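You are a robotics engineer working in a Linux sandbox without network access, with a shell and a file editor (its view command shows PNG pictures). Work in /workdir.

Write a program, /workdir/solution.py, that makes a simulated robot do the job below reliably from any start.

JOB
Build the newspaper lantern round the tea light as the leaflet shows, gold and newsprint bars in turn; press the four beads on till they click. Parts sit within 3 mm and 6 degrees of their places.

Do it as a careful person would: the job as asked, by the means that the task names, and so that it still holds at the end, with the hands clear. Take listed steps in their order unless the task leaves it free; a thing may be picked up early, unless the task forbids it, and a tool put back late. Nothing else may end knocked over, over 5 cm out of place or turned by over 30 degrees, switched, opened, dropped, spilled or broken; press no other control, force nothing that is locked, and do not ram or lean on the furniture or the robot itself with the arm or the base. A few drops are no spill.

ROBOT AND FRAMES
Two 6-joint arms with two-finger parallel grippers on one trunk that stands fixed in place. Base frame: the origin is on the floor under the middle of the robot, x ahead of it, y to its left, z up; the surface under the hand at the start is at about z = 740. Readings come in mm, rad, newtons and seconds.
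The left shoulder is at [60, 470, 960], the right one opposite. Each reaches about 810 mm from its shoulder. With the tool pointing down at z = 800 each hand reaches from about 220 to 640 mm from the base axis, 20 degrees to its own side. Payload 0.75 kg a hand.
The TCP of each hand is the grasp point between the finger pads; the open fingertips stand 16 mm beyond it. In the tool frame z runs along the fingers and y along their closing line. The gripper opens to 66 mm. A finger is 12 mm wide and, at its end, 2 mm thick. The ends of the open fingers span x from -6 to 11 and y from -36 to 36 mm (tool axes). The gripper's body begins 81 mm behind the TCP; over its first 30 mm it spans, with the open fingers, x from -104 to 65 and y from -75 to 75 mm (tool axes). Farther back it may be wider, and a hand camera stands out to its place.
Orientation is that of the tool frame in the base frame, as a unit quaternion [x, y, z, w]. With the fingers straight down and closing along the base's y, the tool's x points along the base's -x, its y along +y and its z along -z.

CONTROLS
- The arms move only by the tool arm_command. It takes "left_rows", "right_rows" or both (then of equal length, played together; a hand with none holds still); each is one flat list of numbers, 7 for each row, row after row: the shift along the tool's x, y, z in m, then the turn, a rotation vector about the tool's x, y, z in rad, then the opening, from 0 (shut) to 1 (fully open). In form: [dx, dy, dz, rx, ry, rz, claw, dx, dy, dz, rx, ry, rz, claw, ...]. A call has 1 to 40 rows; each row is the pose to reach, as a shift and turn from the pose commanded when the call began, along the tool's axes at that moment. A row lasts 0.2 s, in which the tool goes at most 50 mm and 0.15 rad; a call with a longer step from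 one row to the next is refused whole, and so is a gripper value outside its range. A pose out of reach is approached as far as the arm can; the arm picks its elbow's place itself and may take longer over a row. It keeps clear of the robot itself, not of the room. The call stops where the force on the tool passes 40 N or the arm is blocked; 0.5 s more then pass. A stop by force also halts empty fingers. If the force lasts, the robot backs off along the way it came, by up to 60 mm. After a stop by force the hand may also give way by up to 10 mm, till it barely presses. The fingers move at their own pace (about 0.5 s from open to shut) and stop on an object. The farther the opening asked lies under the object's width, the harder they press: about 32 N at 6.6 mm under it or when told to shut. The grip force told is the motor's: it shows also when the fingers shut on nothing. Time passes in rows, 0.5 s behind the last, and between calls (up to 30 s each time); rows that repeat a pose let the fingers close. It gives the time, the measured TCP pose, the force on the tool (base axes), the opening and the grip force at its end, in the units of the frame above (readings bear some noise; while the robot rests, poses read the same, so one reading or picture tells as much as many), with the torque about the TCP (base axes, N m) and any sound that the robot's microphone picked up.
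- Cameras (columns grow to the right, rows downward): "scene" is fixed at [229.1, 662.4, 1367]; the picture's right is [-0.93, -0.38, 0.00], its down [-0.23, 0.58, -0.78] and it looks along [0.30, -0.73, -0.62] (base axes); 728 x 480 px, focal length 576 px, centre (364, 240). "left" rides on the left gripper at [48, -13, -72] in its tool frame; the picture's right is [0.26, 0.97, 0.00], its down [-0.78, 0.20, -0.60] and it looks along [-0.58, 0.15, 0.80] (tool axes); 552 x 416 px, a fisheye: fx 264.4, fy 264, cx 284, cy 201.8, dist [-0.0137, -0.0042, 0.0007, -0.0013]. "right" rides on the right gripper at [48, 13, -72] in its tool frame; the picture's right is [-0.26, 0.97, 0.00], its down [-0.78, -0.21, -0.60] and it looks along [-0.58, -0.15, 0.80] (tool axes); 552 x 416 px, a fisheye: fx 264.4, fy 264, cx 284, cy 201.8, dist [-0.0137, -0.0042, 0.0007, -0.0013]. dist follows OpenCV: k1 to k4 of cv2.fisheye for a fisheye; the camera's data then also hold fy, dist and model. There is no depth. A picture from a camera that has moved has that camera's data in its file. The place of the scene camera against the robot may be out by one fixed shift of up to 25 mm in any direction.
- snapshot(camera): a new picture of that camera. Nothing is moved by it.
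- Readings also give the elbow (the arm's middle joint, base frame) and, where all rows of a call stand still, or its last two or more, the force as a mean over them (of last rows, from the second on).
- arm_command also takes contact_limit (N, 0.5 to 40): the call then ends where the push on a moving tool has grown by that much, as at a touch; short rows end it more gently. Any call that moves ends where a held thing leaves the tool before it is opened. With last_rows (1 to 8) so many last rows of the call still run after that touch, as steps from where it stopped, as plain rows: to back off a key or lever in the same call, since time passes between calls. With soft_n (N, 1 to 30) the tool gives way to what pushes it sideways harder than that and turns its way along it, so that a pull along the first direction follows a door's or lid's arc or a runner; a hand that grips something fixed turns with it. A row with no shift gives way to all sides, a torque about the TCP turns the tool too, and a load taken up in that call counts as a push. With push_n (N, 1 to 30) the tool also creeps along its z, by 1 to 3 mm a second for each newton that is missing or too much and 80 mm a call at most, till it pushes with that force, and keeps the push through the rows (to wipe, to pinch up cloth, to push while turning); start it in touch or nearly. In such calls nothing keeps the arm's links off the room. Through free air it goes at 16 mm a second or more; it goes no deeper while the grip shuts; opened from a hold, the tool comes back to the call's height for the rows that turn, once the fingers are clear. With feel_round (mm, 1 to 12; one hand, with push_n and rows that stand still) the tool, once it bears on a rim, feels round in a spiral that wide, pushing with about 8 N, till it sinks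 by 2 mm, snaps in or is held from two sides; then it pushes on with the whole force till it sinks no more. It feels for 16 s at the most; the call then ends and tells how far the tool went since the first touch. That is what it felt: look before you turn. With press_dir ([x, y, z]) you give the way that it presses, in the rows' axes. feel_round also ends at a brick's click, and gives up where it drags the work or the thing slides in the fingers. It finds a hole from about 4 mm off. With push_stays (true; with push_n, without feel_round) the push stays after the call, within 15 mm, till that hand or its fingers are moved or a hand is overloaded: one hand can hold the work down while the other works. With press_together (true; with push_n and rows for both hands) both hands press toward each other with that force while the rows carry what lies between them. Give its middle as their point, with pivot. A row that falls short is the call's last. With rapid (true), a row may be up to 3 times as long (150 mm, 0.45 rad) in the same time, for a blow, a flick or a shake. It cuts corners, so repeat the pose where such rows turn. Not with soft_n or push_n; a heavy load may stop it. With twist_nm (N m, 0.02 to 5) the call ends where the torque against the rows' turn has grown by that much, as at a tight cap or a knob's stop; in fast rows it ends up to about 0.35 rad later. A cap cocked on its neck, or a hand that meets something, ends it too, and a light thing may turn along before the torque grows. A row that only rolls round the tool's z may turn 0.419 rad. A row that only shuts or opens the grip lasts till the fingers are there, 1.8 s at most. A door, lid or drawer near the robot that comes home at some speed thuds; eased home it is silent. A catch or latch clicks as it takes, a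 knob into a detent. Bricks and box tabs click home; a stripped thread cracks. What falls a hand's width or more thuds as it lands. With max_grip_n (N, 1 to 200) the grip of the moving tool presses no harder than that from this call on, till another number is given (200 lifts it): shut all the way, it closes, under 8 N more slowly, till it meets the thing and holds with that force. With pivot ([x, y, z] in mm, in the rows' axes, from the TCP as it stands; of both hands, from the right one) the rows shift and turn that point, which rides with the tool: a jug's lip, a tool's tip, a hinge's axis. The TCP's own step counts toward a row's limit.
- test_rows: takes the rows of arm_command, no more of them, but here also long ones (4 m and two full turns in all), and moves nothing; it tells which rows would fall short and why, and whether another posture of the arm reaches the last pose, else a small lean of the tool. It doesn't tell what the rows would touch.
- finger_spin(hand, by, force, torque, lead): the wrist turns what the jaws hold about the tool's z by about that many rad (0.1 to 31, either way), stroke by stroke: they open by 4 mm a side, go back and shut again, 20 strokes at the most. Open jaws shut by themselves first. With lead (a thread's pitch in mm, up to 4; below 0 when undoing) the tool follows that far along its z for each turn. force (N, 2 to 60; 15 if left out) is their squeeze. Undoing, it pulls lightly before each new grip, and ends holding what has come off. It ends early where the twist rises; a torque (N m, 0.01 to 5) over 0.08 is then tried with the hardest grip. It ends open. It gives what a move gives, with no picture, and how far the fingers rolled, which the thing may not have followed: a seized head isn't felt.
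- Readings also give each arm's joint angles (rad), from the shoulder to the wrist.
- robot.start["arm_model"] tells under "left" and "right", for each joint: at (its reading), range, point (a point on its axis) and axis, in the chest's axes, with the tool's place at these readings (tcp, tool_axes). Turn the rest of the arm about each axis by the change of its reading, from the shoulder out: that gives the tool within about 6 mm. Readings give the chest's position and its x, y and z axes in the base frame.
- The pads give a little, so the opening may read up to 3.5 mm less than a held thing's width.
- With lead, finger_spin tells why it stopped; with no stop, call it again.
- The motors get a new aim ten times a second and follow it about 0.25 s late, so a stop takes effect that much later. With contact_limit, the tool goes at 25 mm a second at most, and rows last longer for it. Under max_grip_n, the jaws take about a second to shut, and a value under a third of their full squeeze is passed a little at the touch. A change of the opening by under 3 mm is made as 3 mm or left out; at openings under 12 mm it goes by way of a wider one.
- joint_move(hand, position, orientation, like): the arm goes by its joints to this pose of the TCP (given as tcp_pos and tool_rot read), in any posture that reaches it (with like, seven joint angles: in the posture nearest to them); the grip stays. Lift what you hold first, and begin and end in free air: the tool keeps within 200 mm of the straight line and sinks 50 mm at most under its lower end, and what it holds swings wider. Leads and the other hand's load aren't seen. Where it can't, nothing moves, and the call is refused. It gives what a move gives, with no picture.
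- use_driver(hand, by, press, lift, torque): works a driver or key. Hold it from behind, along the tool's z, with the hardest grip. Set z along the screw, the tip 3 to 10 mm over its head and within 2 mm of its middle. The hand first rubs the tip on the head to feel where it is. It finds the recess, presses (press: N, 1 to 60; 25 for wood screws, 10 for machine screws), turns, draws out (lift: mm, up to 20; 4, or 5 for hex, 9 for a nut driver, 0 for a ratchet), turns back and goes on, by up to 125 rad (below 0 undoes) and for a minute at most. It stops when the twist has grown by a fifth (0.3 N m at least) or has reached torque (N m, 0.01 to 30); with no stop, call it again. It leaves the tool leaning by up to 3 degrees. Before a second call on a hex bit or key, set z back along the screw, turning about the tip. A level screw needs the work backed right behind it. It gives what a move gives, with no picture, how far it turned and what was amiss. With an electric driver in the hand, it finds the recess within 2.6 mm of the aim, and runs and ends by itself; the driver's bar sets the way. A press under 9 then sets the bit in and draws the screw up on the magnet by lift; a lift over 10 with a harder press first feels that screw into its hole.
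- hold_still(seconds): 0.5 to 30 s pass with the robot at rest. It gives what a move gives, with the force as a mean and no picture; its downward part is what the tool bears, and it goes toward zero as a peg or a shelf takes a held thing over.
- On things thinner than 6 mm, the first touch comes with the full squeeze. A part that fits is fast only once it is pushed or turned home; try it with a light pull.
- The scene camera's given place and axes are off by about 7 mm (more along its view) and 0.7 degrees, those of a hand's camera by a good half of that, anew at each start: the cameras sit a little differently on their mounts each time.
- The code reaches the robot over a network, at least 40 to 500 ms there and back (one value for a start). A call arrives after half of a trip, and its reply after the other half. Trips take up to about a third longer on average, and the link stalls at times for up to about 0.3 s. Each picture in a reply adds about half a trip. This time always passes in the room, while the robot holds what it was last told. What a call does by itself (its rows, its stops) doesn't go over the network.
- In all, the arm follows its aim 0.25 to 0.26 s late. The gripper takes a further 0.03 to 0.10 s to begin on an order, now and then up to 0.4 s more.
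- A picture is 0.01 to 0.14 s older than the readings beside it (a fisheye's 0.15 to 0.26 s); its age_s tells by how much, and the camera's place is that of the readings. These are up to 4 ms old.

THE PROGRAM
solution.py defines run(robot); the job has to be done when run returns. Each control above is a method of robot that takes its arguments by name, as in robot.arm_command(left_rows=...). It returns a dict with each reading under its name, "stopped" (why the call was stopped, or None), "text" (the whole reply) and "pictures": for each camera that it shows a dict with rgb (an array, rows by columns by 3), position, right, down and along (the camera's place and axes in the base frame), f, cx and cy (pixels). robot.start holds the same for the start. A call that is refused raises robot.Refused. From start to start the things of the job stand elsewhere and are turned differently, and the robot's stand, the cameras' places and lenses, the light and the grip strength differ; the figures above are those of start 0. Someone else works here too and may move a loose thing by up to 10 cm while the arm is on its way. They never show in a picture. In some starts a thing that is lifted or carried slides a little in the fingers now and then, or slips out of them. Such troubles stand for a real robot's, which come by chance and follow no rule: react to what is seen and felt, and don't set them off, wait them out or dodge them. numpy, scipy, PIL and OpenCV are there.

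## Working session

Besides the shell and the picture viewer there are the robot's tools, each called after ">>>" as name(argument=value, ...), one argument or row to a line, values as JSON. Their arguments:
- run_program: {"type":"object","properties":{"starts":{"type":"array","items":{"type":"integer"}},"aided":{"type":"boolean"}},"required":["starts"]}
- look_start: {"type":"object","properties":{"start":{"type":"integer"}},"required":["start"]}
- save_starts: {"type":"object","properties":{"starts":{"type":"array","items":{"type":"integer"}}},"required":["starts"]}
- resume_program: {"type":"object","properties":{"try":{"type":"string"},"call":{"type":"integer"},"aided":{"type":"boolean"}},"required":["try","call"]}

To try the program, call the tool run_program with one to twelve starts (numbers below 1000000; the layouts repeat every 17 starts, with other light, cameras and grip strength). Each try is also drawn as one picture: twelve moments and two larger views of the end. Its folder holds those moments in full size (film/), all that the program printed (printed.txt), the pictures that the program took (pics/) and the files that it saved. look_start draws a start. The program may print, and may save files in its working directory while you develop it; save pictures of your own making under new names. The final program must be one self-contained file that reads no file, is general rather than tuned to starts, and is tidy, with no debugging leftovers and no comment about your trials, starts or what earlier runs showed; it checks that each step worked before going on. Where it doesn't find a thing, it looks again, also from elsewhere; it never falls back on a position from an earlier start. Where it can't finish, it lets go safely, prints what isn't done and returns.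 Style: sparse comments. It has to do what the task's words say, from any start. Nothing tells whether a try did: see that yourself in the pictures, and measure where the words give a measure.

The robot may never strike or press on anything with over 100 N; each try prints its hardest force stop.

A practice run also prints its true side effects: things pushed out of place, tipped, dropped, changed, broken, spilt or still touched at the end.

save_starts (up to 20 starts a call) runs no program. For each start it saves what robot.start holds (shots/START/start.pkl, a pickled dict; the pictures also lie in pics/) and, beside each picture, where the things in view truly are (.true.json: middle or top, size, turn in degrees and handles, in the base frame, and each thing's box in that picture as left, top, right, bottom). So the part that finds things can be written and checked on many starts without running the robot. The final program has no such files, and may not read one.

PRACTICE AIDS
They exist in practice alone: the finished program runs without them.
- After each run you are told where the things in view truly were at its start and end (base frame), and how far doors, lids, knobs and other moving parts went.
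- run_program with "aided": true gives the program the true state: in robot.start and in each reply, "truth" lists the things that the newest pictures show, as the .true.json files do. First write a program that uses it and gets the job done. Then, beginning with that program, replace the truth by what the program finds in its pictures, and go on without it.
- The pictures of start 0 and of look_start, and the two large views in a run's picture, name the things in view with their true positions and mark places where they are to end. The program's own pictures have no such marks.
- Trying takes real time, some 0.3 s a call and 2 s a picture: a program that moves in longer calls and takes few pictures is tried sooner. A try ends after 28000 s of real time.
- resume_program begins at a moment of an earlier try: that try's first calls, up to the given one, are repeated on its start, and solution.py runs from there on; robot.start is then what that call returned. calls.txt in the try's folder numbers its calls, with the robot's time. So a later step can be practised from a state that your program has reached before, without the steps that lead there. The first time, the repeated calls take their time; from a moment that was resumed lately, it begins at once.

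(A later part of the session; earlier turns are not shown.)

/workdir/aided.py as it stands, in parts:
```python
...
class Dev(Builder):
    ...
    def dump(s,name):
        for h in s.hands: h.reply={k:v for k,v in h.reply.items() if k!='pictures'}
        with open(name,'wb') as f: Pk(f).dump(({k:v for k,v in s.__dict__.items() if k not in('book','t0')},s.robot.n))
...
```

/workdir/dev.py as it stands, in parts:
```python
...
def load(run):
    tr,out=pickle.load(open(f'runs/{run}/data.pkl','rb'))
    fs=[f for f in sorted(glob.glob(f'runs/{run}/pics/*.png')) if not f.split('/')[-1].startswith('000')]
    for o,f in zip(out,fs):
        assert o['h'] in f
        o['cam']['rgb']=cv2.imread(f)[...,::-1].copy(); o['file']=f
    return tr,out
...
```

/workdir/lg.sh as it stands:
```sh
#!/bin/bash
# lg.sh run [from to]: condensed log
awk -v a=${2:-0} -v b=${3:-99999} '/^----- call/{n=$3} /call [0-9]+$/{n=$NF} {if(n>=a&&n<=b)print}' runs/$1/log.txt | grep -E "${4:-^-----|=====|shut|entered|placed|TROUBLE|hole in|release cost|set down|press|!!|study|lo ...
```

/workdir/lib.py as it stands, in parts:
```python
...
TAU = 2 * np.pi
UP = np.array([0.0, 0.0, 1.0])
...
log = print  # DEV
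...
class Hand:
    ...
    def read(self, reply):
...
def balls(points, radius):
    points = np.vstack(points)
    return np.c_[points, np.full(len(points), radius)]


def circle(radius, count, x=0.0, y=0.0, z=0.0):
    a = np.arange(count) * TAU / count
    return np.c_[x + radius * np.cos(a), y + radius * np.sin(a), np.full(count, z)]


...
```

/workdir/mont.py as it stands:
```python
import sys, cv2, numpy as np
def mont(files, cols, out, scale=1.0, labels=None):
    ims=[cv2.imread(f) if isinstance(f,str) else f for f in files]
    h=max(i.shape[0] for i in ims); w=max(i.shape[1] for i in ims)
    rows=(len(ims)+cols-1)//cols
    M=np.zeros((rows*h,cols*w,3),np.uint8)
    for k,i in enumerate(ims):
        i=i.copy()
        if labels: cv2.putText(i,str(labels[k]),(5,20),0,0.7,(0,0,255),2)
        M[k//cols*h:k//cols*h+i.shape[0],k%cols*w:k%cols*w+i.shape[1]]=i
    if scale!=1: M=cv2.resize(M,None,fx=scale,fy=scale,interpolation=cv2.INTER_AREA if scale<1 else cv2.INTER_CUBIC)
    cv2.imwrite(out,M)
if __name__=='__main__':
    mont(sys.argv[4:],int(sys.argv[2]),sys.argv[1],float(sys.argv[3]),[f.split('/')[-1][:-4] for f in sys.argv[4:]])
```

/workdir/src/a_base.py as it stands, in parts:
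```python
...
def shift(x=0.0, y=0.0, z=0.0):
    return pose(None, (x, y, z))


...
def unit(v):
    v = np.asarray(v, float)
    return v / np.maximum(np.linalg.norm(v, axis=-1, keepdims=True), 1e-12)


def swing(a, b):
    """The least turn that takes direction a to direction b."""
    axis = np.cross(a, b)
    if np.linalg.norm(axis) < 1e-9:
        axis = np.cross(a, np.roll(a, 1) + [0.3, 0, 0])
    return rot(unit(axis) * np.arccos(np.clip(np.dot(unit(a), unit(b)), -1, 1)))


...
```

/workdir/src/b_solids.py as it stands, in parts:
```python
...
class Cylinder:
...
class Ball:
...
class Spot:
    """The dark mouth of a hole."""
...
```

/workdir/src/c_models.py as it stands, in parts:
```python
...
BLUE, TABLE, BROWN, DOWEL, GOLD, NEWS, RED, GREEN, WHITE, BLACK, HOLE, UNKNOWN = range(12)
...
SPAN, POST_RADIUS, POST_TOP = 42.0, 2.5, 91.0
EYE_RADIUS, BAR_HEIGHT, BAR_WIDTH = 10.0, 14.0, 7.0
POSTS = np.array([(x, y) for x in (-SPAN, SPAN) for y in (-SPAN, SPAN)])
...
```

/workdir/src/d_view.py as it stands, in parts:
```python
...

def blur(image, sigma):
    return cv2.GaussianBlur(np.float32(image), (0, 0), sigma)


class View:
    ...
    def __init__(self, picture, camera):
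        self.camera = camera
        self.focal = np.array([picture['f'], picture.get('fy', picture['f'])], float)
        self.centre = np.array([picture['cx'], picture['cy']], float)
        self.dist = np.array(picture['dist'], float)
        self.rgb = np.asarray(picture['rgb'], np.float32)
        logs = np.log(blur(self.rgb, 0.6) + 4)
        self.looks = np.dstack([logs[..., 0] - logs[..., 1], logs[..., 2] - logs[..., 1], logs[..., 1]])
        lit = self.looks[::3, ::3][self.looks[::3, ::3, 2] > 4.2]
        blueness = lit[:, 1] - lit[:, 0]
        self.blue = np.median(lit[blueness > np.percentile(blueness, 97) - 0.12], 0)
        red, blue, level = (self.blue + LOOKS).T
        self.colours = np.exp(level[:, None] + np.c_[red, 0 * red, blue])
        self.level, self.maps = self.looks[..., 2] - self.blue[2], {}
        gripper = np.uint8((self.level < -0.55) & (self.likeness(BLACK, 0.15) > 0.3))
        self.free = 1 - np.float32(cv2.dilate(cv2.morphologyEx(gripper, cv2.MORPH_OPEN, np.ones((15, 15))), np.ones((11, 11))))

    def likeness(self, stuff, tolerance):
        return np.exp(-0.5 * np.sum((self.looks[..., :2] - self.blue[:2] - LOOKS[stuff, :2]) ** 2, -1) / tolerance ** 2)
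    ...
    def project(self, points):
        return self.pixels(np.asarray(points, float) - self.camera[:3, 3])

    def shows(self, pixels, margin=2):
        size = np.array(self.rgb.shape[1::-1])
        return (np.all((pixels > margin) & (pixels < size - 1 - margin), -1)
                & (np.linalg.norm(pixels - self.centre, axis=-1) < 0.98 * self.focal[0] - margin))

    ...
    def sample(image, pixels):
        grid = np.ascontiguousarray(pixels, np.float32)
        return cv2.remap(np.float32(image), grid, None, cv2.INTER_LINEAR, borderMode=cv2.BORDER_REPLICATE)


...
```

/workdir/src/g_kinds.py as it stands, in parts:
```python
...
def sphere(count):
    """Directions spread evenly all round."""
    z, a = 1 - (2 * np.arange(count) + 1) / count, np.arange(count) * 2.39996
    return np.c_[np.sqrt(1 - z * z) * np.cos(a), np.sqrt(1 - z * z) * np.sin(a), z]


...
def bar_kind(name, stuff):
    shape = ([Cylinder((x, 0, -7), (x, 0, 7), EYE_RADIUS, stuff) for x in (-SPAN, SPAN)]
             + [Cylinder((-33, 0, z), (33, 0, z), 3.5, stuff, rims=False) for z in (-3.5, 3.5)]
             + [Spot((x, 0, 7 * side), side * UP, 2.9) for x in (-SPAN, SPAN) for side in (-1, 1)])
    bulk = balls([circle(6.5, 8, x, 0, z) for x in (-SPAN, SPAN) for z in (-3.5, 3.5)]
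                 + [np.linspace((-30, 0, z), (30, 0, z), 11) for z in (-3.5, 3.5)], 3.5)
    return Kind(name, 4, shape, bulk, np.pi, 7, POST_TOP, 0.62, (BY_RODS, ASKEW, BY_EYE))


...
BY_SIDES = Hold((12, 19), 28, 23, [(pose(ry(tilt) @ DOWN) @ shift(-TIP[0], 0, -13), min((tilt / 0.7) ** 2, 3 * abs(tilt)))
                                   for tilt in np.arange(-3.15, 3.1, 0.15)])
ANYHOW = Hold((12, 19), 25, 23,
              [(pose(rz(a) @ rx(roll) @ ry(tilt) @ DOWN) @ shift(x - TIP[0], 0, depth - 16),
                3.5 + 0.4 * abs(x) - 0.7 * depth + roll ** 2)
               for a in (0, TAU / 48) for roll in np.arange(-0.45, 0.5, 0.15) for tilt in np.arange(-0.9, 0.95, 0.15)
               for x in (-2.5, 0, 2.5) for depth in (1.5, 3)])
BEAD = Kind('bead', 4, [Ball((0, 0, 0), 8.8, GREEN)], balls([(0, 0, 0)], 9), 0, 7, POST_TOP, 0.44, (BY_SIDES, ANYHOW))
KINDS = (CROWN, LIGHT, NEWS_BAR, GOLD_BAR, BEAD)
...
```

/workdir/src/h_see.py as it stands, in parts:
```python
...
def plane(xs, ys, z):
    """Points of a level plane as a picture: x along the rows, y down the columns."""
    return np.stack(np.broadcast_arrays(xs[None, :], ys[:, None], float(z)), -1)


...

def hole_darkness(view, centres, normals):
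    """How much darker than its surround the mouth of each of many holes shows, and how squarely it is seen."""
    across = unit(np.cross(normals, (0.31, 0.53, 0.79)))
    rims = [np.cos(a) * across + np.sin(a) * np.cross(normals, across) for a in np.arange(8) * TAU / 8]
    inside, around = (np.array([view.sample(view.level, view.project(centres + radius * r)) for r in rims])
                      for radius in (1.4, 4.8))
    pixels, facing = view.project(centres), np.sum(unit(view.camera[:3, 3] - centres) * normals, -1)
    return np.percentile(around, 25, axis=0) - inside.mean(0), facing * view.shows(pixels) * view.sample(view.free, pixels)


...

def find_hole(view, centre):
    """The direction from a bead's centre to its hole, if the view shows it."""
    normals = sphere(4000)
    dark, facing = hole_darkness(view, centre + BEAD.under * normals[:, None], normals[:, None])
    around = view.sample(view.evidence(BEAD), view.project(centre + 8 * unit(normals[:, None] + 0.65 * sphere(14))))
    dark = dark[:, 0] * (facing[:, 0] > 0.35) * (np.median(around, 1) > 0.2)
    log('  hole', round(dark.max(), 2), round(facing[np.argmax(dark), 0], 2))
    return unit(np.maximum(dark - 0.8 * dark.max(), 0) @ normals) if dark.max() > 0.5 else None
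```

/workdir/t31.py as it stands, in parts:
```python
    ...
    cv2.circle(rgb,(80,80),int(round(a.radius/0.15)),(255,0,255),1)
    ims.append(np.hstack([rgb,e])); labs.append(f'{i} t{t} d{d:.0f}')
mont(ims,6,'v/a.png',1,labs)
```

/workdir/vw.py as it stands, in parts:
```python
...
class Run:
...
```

```bash
cd /workdir; cat an1.py; cat dry.py; cat t33.py t34.py | head -80
```

```text
import re,sys
for run in sys.argv[1:]:
    L=open(f'runs/{run}/log.txt').read().split('\n'); kind=None; hand=None
    for i,l in enumerate(L):
        if l.startswith('====='): kind=l.split()[1]; hand=re.search('left|right',l).group(0)
        if ('entered' in l or 'left the tool' in l) and kind=='bead':
            T=[x for x in L[max(0,i-25):i] if 'TRUE' in x and 'call' in x][-2:]
            F=[x for x in L[max(0,i-25):i] if x.startswith('  foot')][-2:]
            print(run[-7:],hand,re.sub(' +',' ',l)[:50])
            for t,f in zip(T,F): print('      ',re.sub(' +',' ',t),'| foot',re.sub(' +',' ',f.split('part')[0][7:]))
# kinematic dry run of the planner on detected layouts
from sv import *
import sys,time,lib
from aided import flog,LOG
class R:
    class Refused(Exception): pass
class H(Hand):
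    def jump(s,q): s.q=s.aim=q; s.synced=True
    def follow(s,path,**k): s.q=s.aim=path[-1]; s.stopped=None; s.width=s.expect if s.load else s.opening; return True
    def send(s,aims,**k): s.clicked=True; return True
    def grip(s,o): s.opening=o; s.width=o or s.expect
class Dry(Builder):
    def look(s,h,*a): 
        class V: camera=h.tool@h.mount
        return V
    def confirm(s,p,h): return True
    def study(s,p): p.studied=True; s.close_views(p.place)
    def hole_of(s,b,v):
        hole=-b.place[:3,2]
        return hole if unit(v.camera[:3,3]-b.place[:3,3])@hole>0.4 else None
    def measure(s,h): pass
    def pick(s,part,c,hand,hold,grip):
        hand.expect=np.mean(hold.widths) if hold is not ASKEW else 4.8+7*np.sqrt(1-grip[1,1]**2)*(abs(grip[1,1])<0.9)
        super().pick(part,c,hand,hold,grip); hand.width=hand.expect
    def secure(s,p):
        if p.kind is BEAD: s.press(p)
        p.done=True
    def survey(s,j):
        p=s.lost.pop(); s.parts.append(p); P=p.place
        if p.kind is not BEAD: p.place=resting(p.kind,spot_of(P)[None],0)[0]
        elif P[2,2]>0.8: p.place=shift(*P[:2,3],7)
def quiet(*a):
    if (a[0]=='=====' and (a[2]>4.9 or a[4])) or (a[0]=='  release cost' and a[1]>3) or a[0]=='  set down' or (a[0]=='TROUBLE' and 'set down' not in str(a[1])): flog(*a[:6])
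for k in map(int,sys.argv[1:]):
    V,T=survey(k); r=R(); r.start=pickle.load(open(f'shots/{k}/start.pkl','rb')); S,_=pickle.load(open(rundir(k)+'/truth.pkl','rb'))
    GOLD_BAR.clear=0.45; b=Builder(r); LOG[0]=None; b.close_views=lambda p:V; t=time.time(); b.search(V,True); LOG[0]=sys.stdout
    print('#### layout',k,len(b.parts),[(round(np.degrees(np.arccos(p.place[2,2]))),min((x for x in T if x[0] is BEAD),key=lambda x:np.linalg.norm(x[1][:3,3]-p.place[:3,3]))[2]) for p in b.parts if p.kind is BEAD],'%.0fs'%(time.time()-t))
    b.__class__=Dry; del b.close_views; b.lost=[]
    for h in b.hands: h.__class__=H; h.gauge=Gauge(h.side,S)
    lib.log=quiet; t=time.time()
    try: b.build()
    except Trouble as e: print('GAVE UP',e)
    print('%.0fs'%(time.time()-t)); lib.log=flog
from vw import *
def refit(R,ns,dz=0,reaches=(14,7,4,4)):
    V=[R.view(n) for n in ns]; b=V[-1].b
    k,p,h=[x for x in b['parts'] if x[2]][0]; k=BYNAME[k]; tool=b['tools'][h=='right']
    others=[(BYNAME[a].shape,q) for a,q,hh in b['parts'] if not hh]+[(TABLE_TOP,pose()),(BOARD,pose()),(FOOT+PEGS,b['foot'])]
    f=Fit([(v,k.shape,v.blockers+others) for v in V],shift(z=dz)@p,np.array([3,0.8,3,0.03,0.12,0.025]),reaches,hinge=inv(p)@tool@shift(*TIP))
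    return V,f,k,p
def show(V,f,k):
    ims=[];i=0
    for v,e in zip(V,f.edges):
        x,y=v.project(f.place[:3,3]); s=3; M=np.array([[s,0,s*(160-x)],[0,s,s*(100-y)]])
        im=cv2.warpAffine(v.rgb[...,::-1].astype('u1'),M,(320*s,200*s),flags=cv2.INTER_CUBIC)
        for q,g in zip(v.project(e.points),f.good[i:i+len(e.points)]): cv2.circle(im,tuple(int(round(a)) for a in M@np.r_[q,1]),2,(0,255,0) if g else (0,0,255),-1)
        i+=len(e.points); ims.append(im)
    return ims
if __name__=='__main__':
    ims=[]
    for run,ns,dz in (('024_start18',(51,52),0),('024_start25',(107,108),5),('024_start23',(68,69),0)):
        V,f,k,p=refit(Run(run),ns,dz); print(f.place[:3,3],f.cover,f.count); ims+=show(V,f,k)
    mont(ims,2,'v/a.png',0.95)
from vw import *
import collections
def shape(stuff,eye=10,half=7,rod=3.5,zr=3.5,hole=2.9):
    return ([Cylinder((x, 0, -half), (x, 0, half), eye, stuff) for x in (-SPAN, SPAN)]
             + [Cylinder((-33, 0, z), (33, 0, z), rod, stuff, rims=False) for z in (-zr, zr)]
             + [Spot((x, 0, half * side), side * UP, hole) for x in (-SPAN, SPAN) for side in (-1, 1)])
import sys
par=[float(x) for x in sys.argv[1:]]
res=collections.defaultdict(list); cnt=0
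for run in ('024_start19','024_start18','024_start23','024_start25'):
    R=Run(run)
    for n in sorted(R.files):
        if n not in R.by or n>400: continue
        b=R.by[n]; eye=b['camera'][:3,3]; v=None
        for k,p,t in truth(b['truth'],b['S']):
            d=np.linalg.norm(p[:3,3]-eye)
            if k in BARS and t<3 and d<170 and unit(p[:3,3]-eye)@b['camera'][:3,2]>0.75 and (p[2,3]>15 or beyond_board(*p[:2,3])<-50):
                v=v or R.view(n); S=shape(k.shape[0].stuff,*par)
                others=[(BYNAME[a].shape,q) for a,q,hh in b['parts'] if np.linalg.norm(q[:3,3]-p[:3,3])>10]+[(TABLE_TOP,pose()),(BOARD,pose()),(FOOT+PEGS,b['foot'])]
                f=Fit([(v,S,v.blockers+others)],p,[2,2,0.7,0.01,0.01,0.02],(10,5,4))
                if f.cover<0.5 or f.count<30: continue
                e=f.edges[0]; P=carry(inv(f.place),e.points); O=e.outs@f.place[:3,:3]; m=f.misses/e.scale; cnt+=1
                ok=(abs(f.misses)<3.5)&(e.peaks(np.zeros(len(m)),2)[1]>0.5)
                for q,o,x,inner in zip(P[ok],O[ok],m[ok],e.inner[ok]):
                    g='hole' if inner==HOLE else ('rod' if abs(q[0])<31 else ('eyeside' if abs(q[2])<6 else 'eyerim'))
                    g+=('' if g in('hole','eyeside') else ' up' if o[2]>0.45 else ' dn' if o[2]<-0.45 else ' side')
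                    res[(k.name[:4],g,'air' if p[2,3]>60 else 'low')].append(x)
print(cnt)
for key in sorted(res):
    if len(res[key])>30: print(key,len(res[key]),np.percentile(res[key],[25,50,75]))
```

View /workdir/start0/pics/000_scene.png

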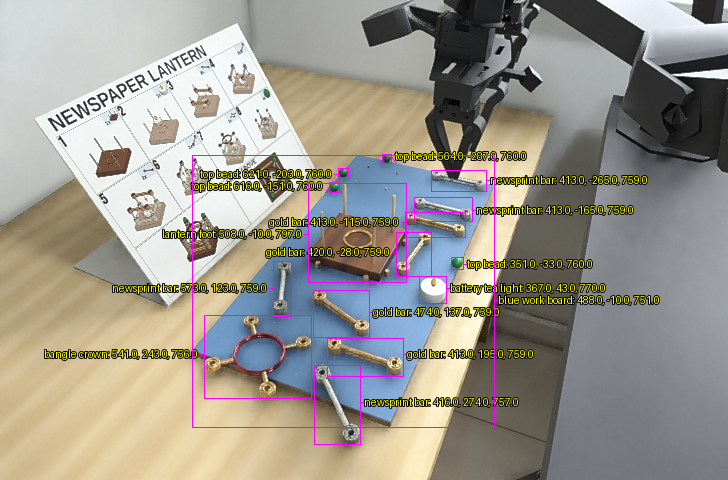

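```bash
cd /workdir && for r in 024_start19 017_start0; do echo == $r; ./lg.sh $r 0 99999 'press|!!|placed' | tail -40; done
```

```text
== 024_start19
 placed 0.49 1.77
 placed 0.95 -0.05
 placed 0.54 3.14
 !! 136 arm_command None ['heard: snap']
 press [ 5 10] True [-0.59 -0.24 0.33] [-3.6, -2.7, 14.7]
 placed 0.12 3.44
 press [ 5 10] False [ 1.07 -0.63 0.08] [6.2, -8.4, 15.1]
 press [14] False [ 1.05 -0.94 -0.83] [14.1, -16.5, 23.4]
 press [18] False [ 0.53 -0.13 -1.12] [-7.3, 8.1, 19.4]
 press [22] False [ 0.71 -0.12 -1.32] [13.7, -14.2, 29.8]
 placed 2.53 3.05
 press [ 5 10] False [1.06 1.01 2.71] [1.2, -1.7, 19.4]
 press [14] False [ 0.96 1.57 -0.8 ] [7.8, -10.3, 24.5]
 press [18] False [ 1.04 1.69 -1.19] [3.6, -3.9, 26.9]
 press [22] False [ 0.86 1.95 -1.17] [-9.2, 9.1, 23.2]
 placed 2.57 4.59
 press [ 5 10] False [ 0.61 -0.16 -0.65] [9.9, -11.5, 17.0]
 press [14] False [ 0.09 0.26 -1.63] [-6.7, 7.4, 15.8]
 press [18] False [ 0.39 0.07 -1.73] [14.0, -16.8, 27.4]
 !! 264 arm_command stopped in row 1 (left hand): the force on the tool passed its limit at 40 N (the readings are from after the stop); the commanded pose is now the mea
 placed 0.65 3.2
 !! 316 arm_command None ['heard: snap']
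 press [ 5 10] True [-0.39 0.52 -0.03] [-7.9, -6.6, 13.4]
 placed 0.64 3.25
 press [ 5 10] False [ 1.34 0.38 -0.38] [-5.4, 3.7, 11.4]
 !! 421 arm_command None ['heard: snap']
 press [14] True [ 1.02 0.86 -1.22] [-2.2, 1.6, 16.1]
 placed 1.68 0.05
 press [ 5 10] False [-0.15 -0.07 -1.79] [9.7, -9.1, 18.0]
 press [14] False [ 0.03 -0.1 -2.12] [13.7, -13.5, 25.5]
 press [18] False [-0.04 -0.07 -2.3 ] [12.7, -12.6, 26.7]
 !! 436 arm_command stopped in row 1 (left hand): the force on the tool passed its limit at 40 N (the readings are from after the stop); the commanded pose is now the mea
 placed 0.47 1.1
 !! 448 arm_command None ['heard: snap']
 press [ 5 10] True [ 0.27 0.81 -0.1 ] [5.3, -8.9, 18.7]
== 017_start0awk: fatal: cannot open file `runs/017_start0/log.txt' for reading: No such file or directory
```

```bash
cd /workdir && mkdir -p old/s2 && cp src/*.py old/s2/ && python - <<'EOF'
import re
def sub(f,a,b,n=1):
    s=open('src/'+f).read(); assert s.count(a)>=1,(f,a); assert n!=1 or s.count(a)==1,(f,a,s.count(a)); open('src/'+f,'w').write(s.replace(a,b))

sub('c_models.py',"EYE_RADIUS, BAR_HEIGHT, BAR_WIDTH = 10.0, 14.0, 7.0","EYE_RADIUS, BAR_HEIGHT, BEAD_RADIUS = 10.0, 14.0, 9.0")
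sub('d_view.py',"""        self.level, self.maps = self.looks[..., 2] - self.blue[2], {}
""","""        self.level, self.maps = self.looks[..., 2] - self.blue[2], {}
        # Greenness is blind to white highlights; its shade is that of the light which falls on a green thing.
        balanced = np.float32(self.rgb / self.colours[WHITE] * self.colours[WHITE, 1])
        self.green, self.shade = balanced @ GREENNESS, np.log(np.maximum(balanced ** 2.2 @ GREENNESS, 0) + 200) / 2.2
""")
sub('d_view.py',"""def blur(image, sigma):""","""GREENNESS = np.float32([-0.45, 1, -0.55])


def blur(image, sigma):""")
sub('g_kinds.py',"""    shape = ([Cylinder((x, 0, -7), (x, 0, 7), EYE_RADIUS, stuff) for x in (-SPAN, SPAN)]
             + [Cylinder((-33, 0, z), (33, 0, z), 3.5, stuff, rims=False) for z in (-3.5, 3.5)]
             + [Spot((x, 0, 7 * side), side * UP, 2.9) for x in (-SPAN, SPAN) for side in (-1, 1)])""",
"""    shape = ([Cylinder((x, 0, -6.7), (x, 0, 6.7), EYE_RADIUS, stuff) for x in (-SPAN, SPAN)]
             + [Cylinder((-33, 0, z), (33, 0, z), 2.95, stuff, rims=False) for z in (-3.3, 3.3)]
             + [Spot((x, 0, 6.7 * side), side * UP, 3.4) for x in (-SPAN, SPAN) for side in (-1, 1)])""")
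sub('g_kinds.py',"""[Ball((0, 0, 0), 8.8, GREEN)], balls([(0, 0, 0)], 9), 0, 7, POST_TOP, 0.44, (BY_SIDES, ANYHOW))""",
"""[Ball((0, 0, 0), BEAD_RADIUS, GREEN)], balls([(0, 0, 0)], BEAD_RADIUS),
            0, 7, POST_TOP, 0.44, (BY_SIDES, ANYHOW))""")
s=open('src/h_see.py').read()
s=s[:s.index('def find_hole')]+'''NORMALS = sphere(3000)


class Disc:
    """The circle that a bead makes in a view, sought within some reach of where its centre is expected."""

    def __init__(self, view, centre, reach):
        eye = view.camera[:3, 3]
        axes, far = swing(UP, centre - eye), np.linalg.norm(centre - eye)
        pixel = far / view.focal[0]
        radius = BEAD_RADIUS - 0.4 * pixel
        grid = plane(*[np.arange(-reach - 12, reach + 12.1, 0.5)] * 2, 0)
        away, pixels = np.linalg.norm(grid, axis=-1), view.project(centre + grid @ axes.T)
        green = view.sample(np.clip(view.green / (view.rgb[..., 1] + 12) / 0.12 - 0.6, 0, 1), pixels) * view.shows(pixels)
        near = away[2 * reach:-2 * reach, 2 * reach:-2 * reach]
        fill = cv2.filter2D(green, -1, np.float32((2.0 * (near < radius) - (near < 12)) / np.sum(near < radius)))
        at = np.unravel_index(np.argmax(fill - 0.08 * (away / reach) ** 2 - (away > reach)), fill.shape)
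        guess = found = grid[at] + radius * UP
        ways, offsets, stiffness = circle(1, 48), np.arange(-3.5, 2.6, 0.1), np.diag([0.25, 0.25, 11])
        for width in np.maximum((1.2, 0.6, 0.35, 0.25), pixel / 2):
            pixels = view.project(centre + (found * (1, 1, 0) + ways[:, None] * (found[2] + offsets)[:, None]) @ axes.T)
            profiles = view.sample(view.green, pixels)
            fall = -30 * pixel * gaussian_filter1d(profiles, 8 * pixel, 1, order=1, mode='nearest')
            outside = np.array([np.interp(offsets + 2 * pixel, offsets, profile) for profile in profiles])
            score = np.maximum(fall - np.maximum(outside, 0), 0)
            k = np.argmax(score * np.exp(-0.5 * (offsets / (2 * width + 0.5)) ** 2), 1)
            peak = fall * np.exp(-0.5 * ((offsets - offsets[k, None]) / (1.5 * pixel)) ** 2)
            peak = np.maximum(peak - 0.7 * peak.max(1, keepdims=True), 1e-9)
            misses = peak @ offsets / peak.sum(1)
            strength = np.minimum(score[np.arange(len(k)), k] / 12, 1) * view.shows(pixels[:, -1])
            weight = strength / (1 + (misses / width / np.where(misses > 0, 2, 1)) ** 2) ** 2 / (2 * width) ** 2
            weighted = (ways + UP).T * weight
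            step = np.linalg.solve(weighted @ (ways + UP) + stiffness, weighted @ misses + stiffness @ (guess - found))
            found = found + step
        self.cover = np.mean((np.abs(misses - (ways + UP) @ step) < 1.5 * width) & (strength > 0.3))
        self.view, self.fill, self.ray = view, fill[at], unit(centre + axes[:, :2] @ found[:2] - eye)
        self.abreast, self.centre = eye + self.ray * far, eye + self.ray * far * radius / found[2]
        along = np.outer(self.ray, self.ray)
        self.weight = self.cover ** 2 * ((np.eye(3) - along) / (0.2 + pixel / 4) ** 2 + along / (0.018 * far) ** 2)

    def hole_signs(self, turn):
        """How much speaks for or against the bead's hole in each of the NORMALS of a frame."""
        view, normals = self.view, NORMALS @ turn.T
        inside, around = (view.sample(view.shade, view.project(rings(self.abreast + BEAD.under * normals, normals, radius)))
                          for radius in (1.5, 4.7))
        dark = np.percentile(around, 15, axis=0) - inside.mean(0)
        return np.clip((-normals @ self.ray - 0.2) / 0.3, 0, 1) * (np.clip(dark, 0, 0.8) - 0.06)


class BeadFit:
    """Like Fit, for a bead, whose turn its outline does not tell."""

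    def __init__(self, views, guess, spread, reach, hinge):
        centre, axes = guess[:3, 3], (guess @ hinge)[:3, :3]
        discs = [Disc(view, centre, reach) for view in views if view.shows(view.project(centre))]
        self.discs = [disc for disc in discs if disc.cover > 0.25 and disc.fill > 0.2]
        stiffness, move = axes / np.square(spread[:3]) @ axes.T, np.zeros(3)
        shares = np.ones(len(self.discs))
        for _ in range(3 if self.discs else 0):
            weights = [share * disc.weight for share, disc in zip(shares, self.discs)]
            move = np.linalg.solve(sum(weights) + stiffness, sum(w @ (d.centre - centre) for w, d in zip(weights, self.discs)))
            shares = [1 / (1 + np.sum(np.cross(d.centre - centre - move, d.ray) ** 2) / 2) for d in self.discs]
        self.place, self.count = shift(*move) @ guess, 16 * len(self.discs)
        self.cover = max((min(1.0, 2 * disc.cover) * share for share, disc in zip(shares, self.discs)), default=0.0)

    def hole_signs(self, turn=np.eye(3)):
        return sum((disc.hole_signs(turn) for disc in self.discs), np.zeros(len(NORMALS)))


def hole_from(signs):
    """The direction from a bead's centre to its hole, if the signs are clear."""
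    log('  hole', round(signs.max(), 2), NORMALS[np.argmax(signs)])
    return unit(np.maximum(signs - 0.7 * signs.max(), 0) @ NORMALS) if signs.max() > 0.08 else None
'''
s=s.replace('''def hole_darkness(view, centres, normals):
    """How much darker than its surround the mouth of each of many holes shows, and how squarely it is seen."""
    across = unit(np.cross(normals, (0.31, 0.53, 0.79)))
    rims = [np.cos(a) * across + np.sin(a) * np.cross(normals, across) for a in np.arange(8) * TAU / 8]
    inside, around = (np.array([view.sample(view.level, view.project(centres + radius * r)) for r in rims])
                      for radius in (1.4, 4.8))
''','''def rings(centres, normals, radius):
    across = unit(np.cross(normals, (0.31, 0.53, 0.79)))
    return np.array([centres + x * across + y * np.cross(normals, across) for x, y, _ in circle(radius, 10)])


def hole_darkness(view, centres, normals):
    """How much darker than its surround the mouth of each of many holes shows, and how squarely it is seen."""
    inside, around = (np.array([view.sample(view.level, view.project(points)) for points in rings(centres, normals, radius)])
                      for radius in (1.4, 4.8))
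''')
open('src/h_see.py','w').write(s)
EOF
python build.py; cat sv.py; cat > t35.py <<'EOF'
from vw import *
import time
D=pickle.load(open('beads.pkl','rb')); RS={r:Run(r) for r in {d[0] for d in D}}; out=[]; last=None; rng=np.random.default_rng(0); t0=time.time()
for i,(run,n,c,t,d) in enumerate(D):
    if last!=(run,n): v=RS[run].view(n); last=(run,n)
    a=Disc(v,c+rng.normal(0,1.5,3),8)
    held=any(k=='bead' and h and np.linalg.norm(p[:3,3]-c)<8 for k,p,h in v.b['parts'])
    s=a.hole_signs(np.eye(3)); h=hole_from(s)
    e=Disc(v,c+np.array([0,30,0])*rng.choice([-1,1]),8)
    out.append((i,d,t,held,a.cover,a.fill,s.max(),np.degrees(np.arccos(-h[2])) if h is not None else -1,-a.ray[2],(a.centre-c)@a.ray/d*100,e.cover,e.fill,c[2]))
O=np.array(out); print(len(O),time.time()-t0); pickle.dump(O,open('t35.pkl','wb'))
ok=(O[:,4]>0.25)&(O[:,5]>0.2)
for held in (0,1):
    o=O[O[:,3]==held]; print(held,len(o),'ok',ok[O[:,3]==held].mean(),'cover',np.percentile(o[:,4],[2,10,50]),'fill',np.percentile(o[:,5],[2,10,50]),'range%',np.percentile(O[ok&(O[:,3]==held),9],[5,25,50,75,95]))
print('false',np.mean((O[:,10]>0.25)&(O[:,11]>0.2)))
O=O[ok]; up=O[(O[:,2]<5)&(O[:,3]==0)&(O[:,8]>0.4)]; tp=O[(O[:,2]>60)&(O[:,3]==0)]
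print('upright',len(up),np.percentile(up[:,6],[50,90,99,100]),np.mean(up[:,7]>=0))
g=tp[tp[:,7]>=0]; print('tipped',len(tp),len(g),np.percentile(abs(g[:,7]-g[:,2]),[50,90,99]))
g=O[(O[:,3]==1)&(O[:,7]>=0)]; print('held',len(g),np.percentile(abs(g[:,7]-g[:,2]),[50,75,90,99])); print(g[abs(g[:,7]-g[:,2])>10][:12,:9])
EOF
python t35.py
```

```text
from dev import *
import aided
def rundir(k): return glob.glob(f'/workdir/runs/02[123]_start{k}')[0]
def views_of(book):
    V=[]
    for o in book:
        v=View(dict(o['cam'],rgb=o['rgb']),o['camera']); i=0 if o['h']=='left' else 1
        v.blockers=finger_bodies(o['tools'][i],o['widths'][i])+finger_bodies(o['tools'][1-i],o['widths'][1-i])+[(PALM,o['tools'][1-i])]
        v.trusted=True; v.tools=o['tools']; v.widths=o['widths']; v.i=i; V.append(v)
    return V
def survey(k):
    d=rundir(k); book=pickle.load(open(d+'/log.pkl','rb')); S,tr=pickle.load(open(d+'/truth.pkl','rb'))
    return views_of(book),aided.truth(tr,S)
1729 47.42896580696106
0 1394 ok 0.8335724533715926 cover [0. 0. 1.] fill [0.   0.   0.85] range% [-1.46 -0.47  0.38  1.21  2.21]
1 335 ok 1.0 cover [0.46 0.6  0.83] fill [0.59 0.72 0.85] range% [-1.69 -0.88 -0.22  0.53  1.89]
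false 0.035280508964719494
upright 589 [0.   0.   0.03 0.45] 0.006791171477079796
tipped 402 189 [ 3.32  6.5  22.78]
held 82 [ 2.27  4.56  6.15 85.4 ]
[[ 776.    105.5     5.      1.      0.75    0.77    0.19   70.9    -0.59]
 [ 806.    105.17    2.      1.      0.73    0.73    0.1    67.37   -0.59]
 [ 818.    105.45    3.      1.      0.73    0.81    0.33   22.04   -0.57]
 [ 891.     99.02   41.      1.      0.67    0.89    0.31   83.9     0.18]
 [1225.    164.41    4.      1.      0.27    0.74    0.09   88.54    0.34]
 [1266.    165.39   23.      1.      0.6     0.77    0.28   83.5     0.45]
 [1701.     99.69    6.      1.      0.75    0.88    0.09   95.09   -0.01]]
```

```bash
cd /workdir && cat > t36.py <<'EOF'
from vw import *
D=pickle.load(open('beads.pkl','rb')); RS={r:Run(r) for r in {d[0] for d in D}}; O=pickle.load(open('t35.pkl','rb'))
ok=(O[:,4]>0.25)&(O[:,5]>0.2); rng=np.random.default_rng(1)
fp=O[ok&(O[:,2]<5)&(O[:,3]==0)&(O[:,8]>0.4)&(O[:,7]>=0),0].astype(int)
ids=[776,806,818,891,1225,1266,1701]+list(fp[:4])+list(rng.choice(O[~ok,0].astype(int),7))
ims=[]
for i in ids:
    run,n,c,t,d=D[i]; R=RS[run]; v=R.view(n); r=int(264*20/d); sc=120/r
    x,y=v.project(c); M=np.array([[sc,0,sc*(r-x)],[0,sc,sc*(r-y)]]); im=cv2.warpAffine(v.rgb[...,::-1].astype('u1'),M,(240,240),flags=cv2.INTER_CUBIC)
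    a=Disc(v,c,8); h=hole_from(a.hole_signs(np.eye(3)))
    if h is not None: cv2.circle(im,tuple(int(q) for q in M@np.r_[v.project(a.abreast+7*h),1]),3,(0,0,255),-1)
    cv2.putText(im,f'{i} t{t} d{d:.0f}',(3,14),0,0.5,(0,255,255),1); ims.append(im)
mont(ims,6,'v/a.png',1)
EOF
python t36.py
```

```text
(no output)
```

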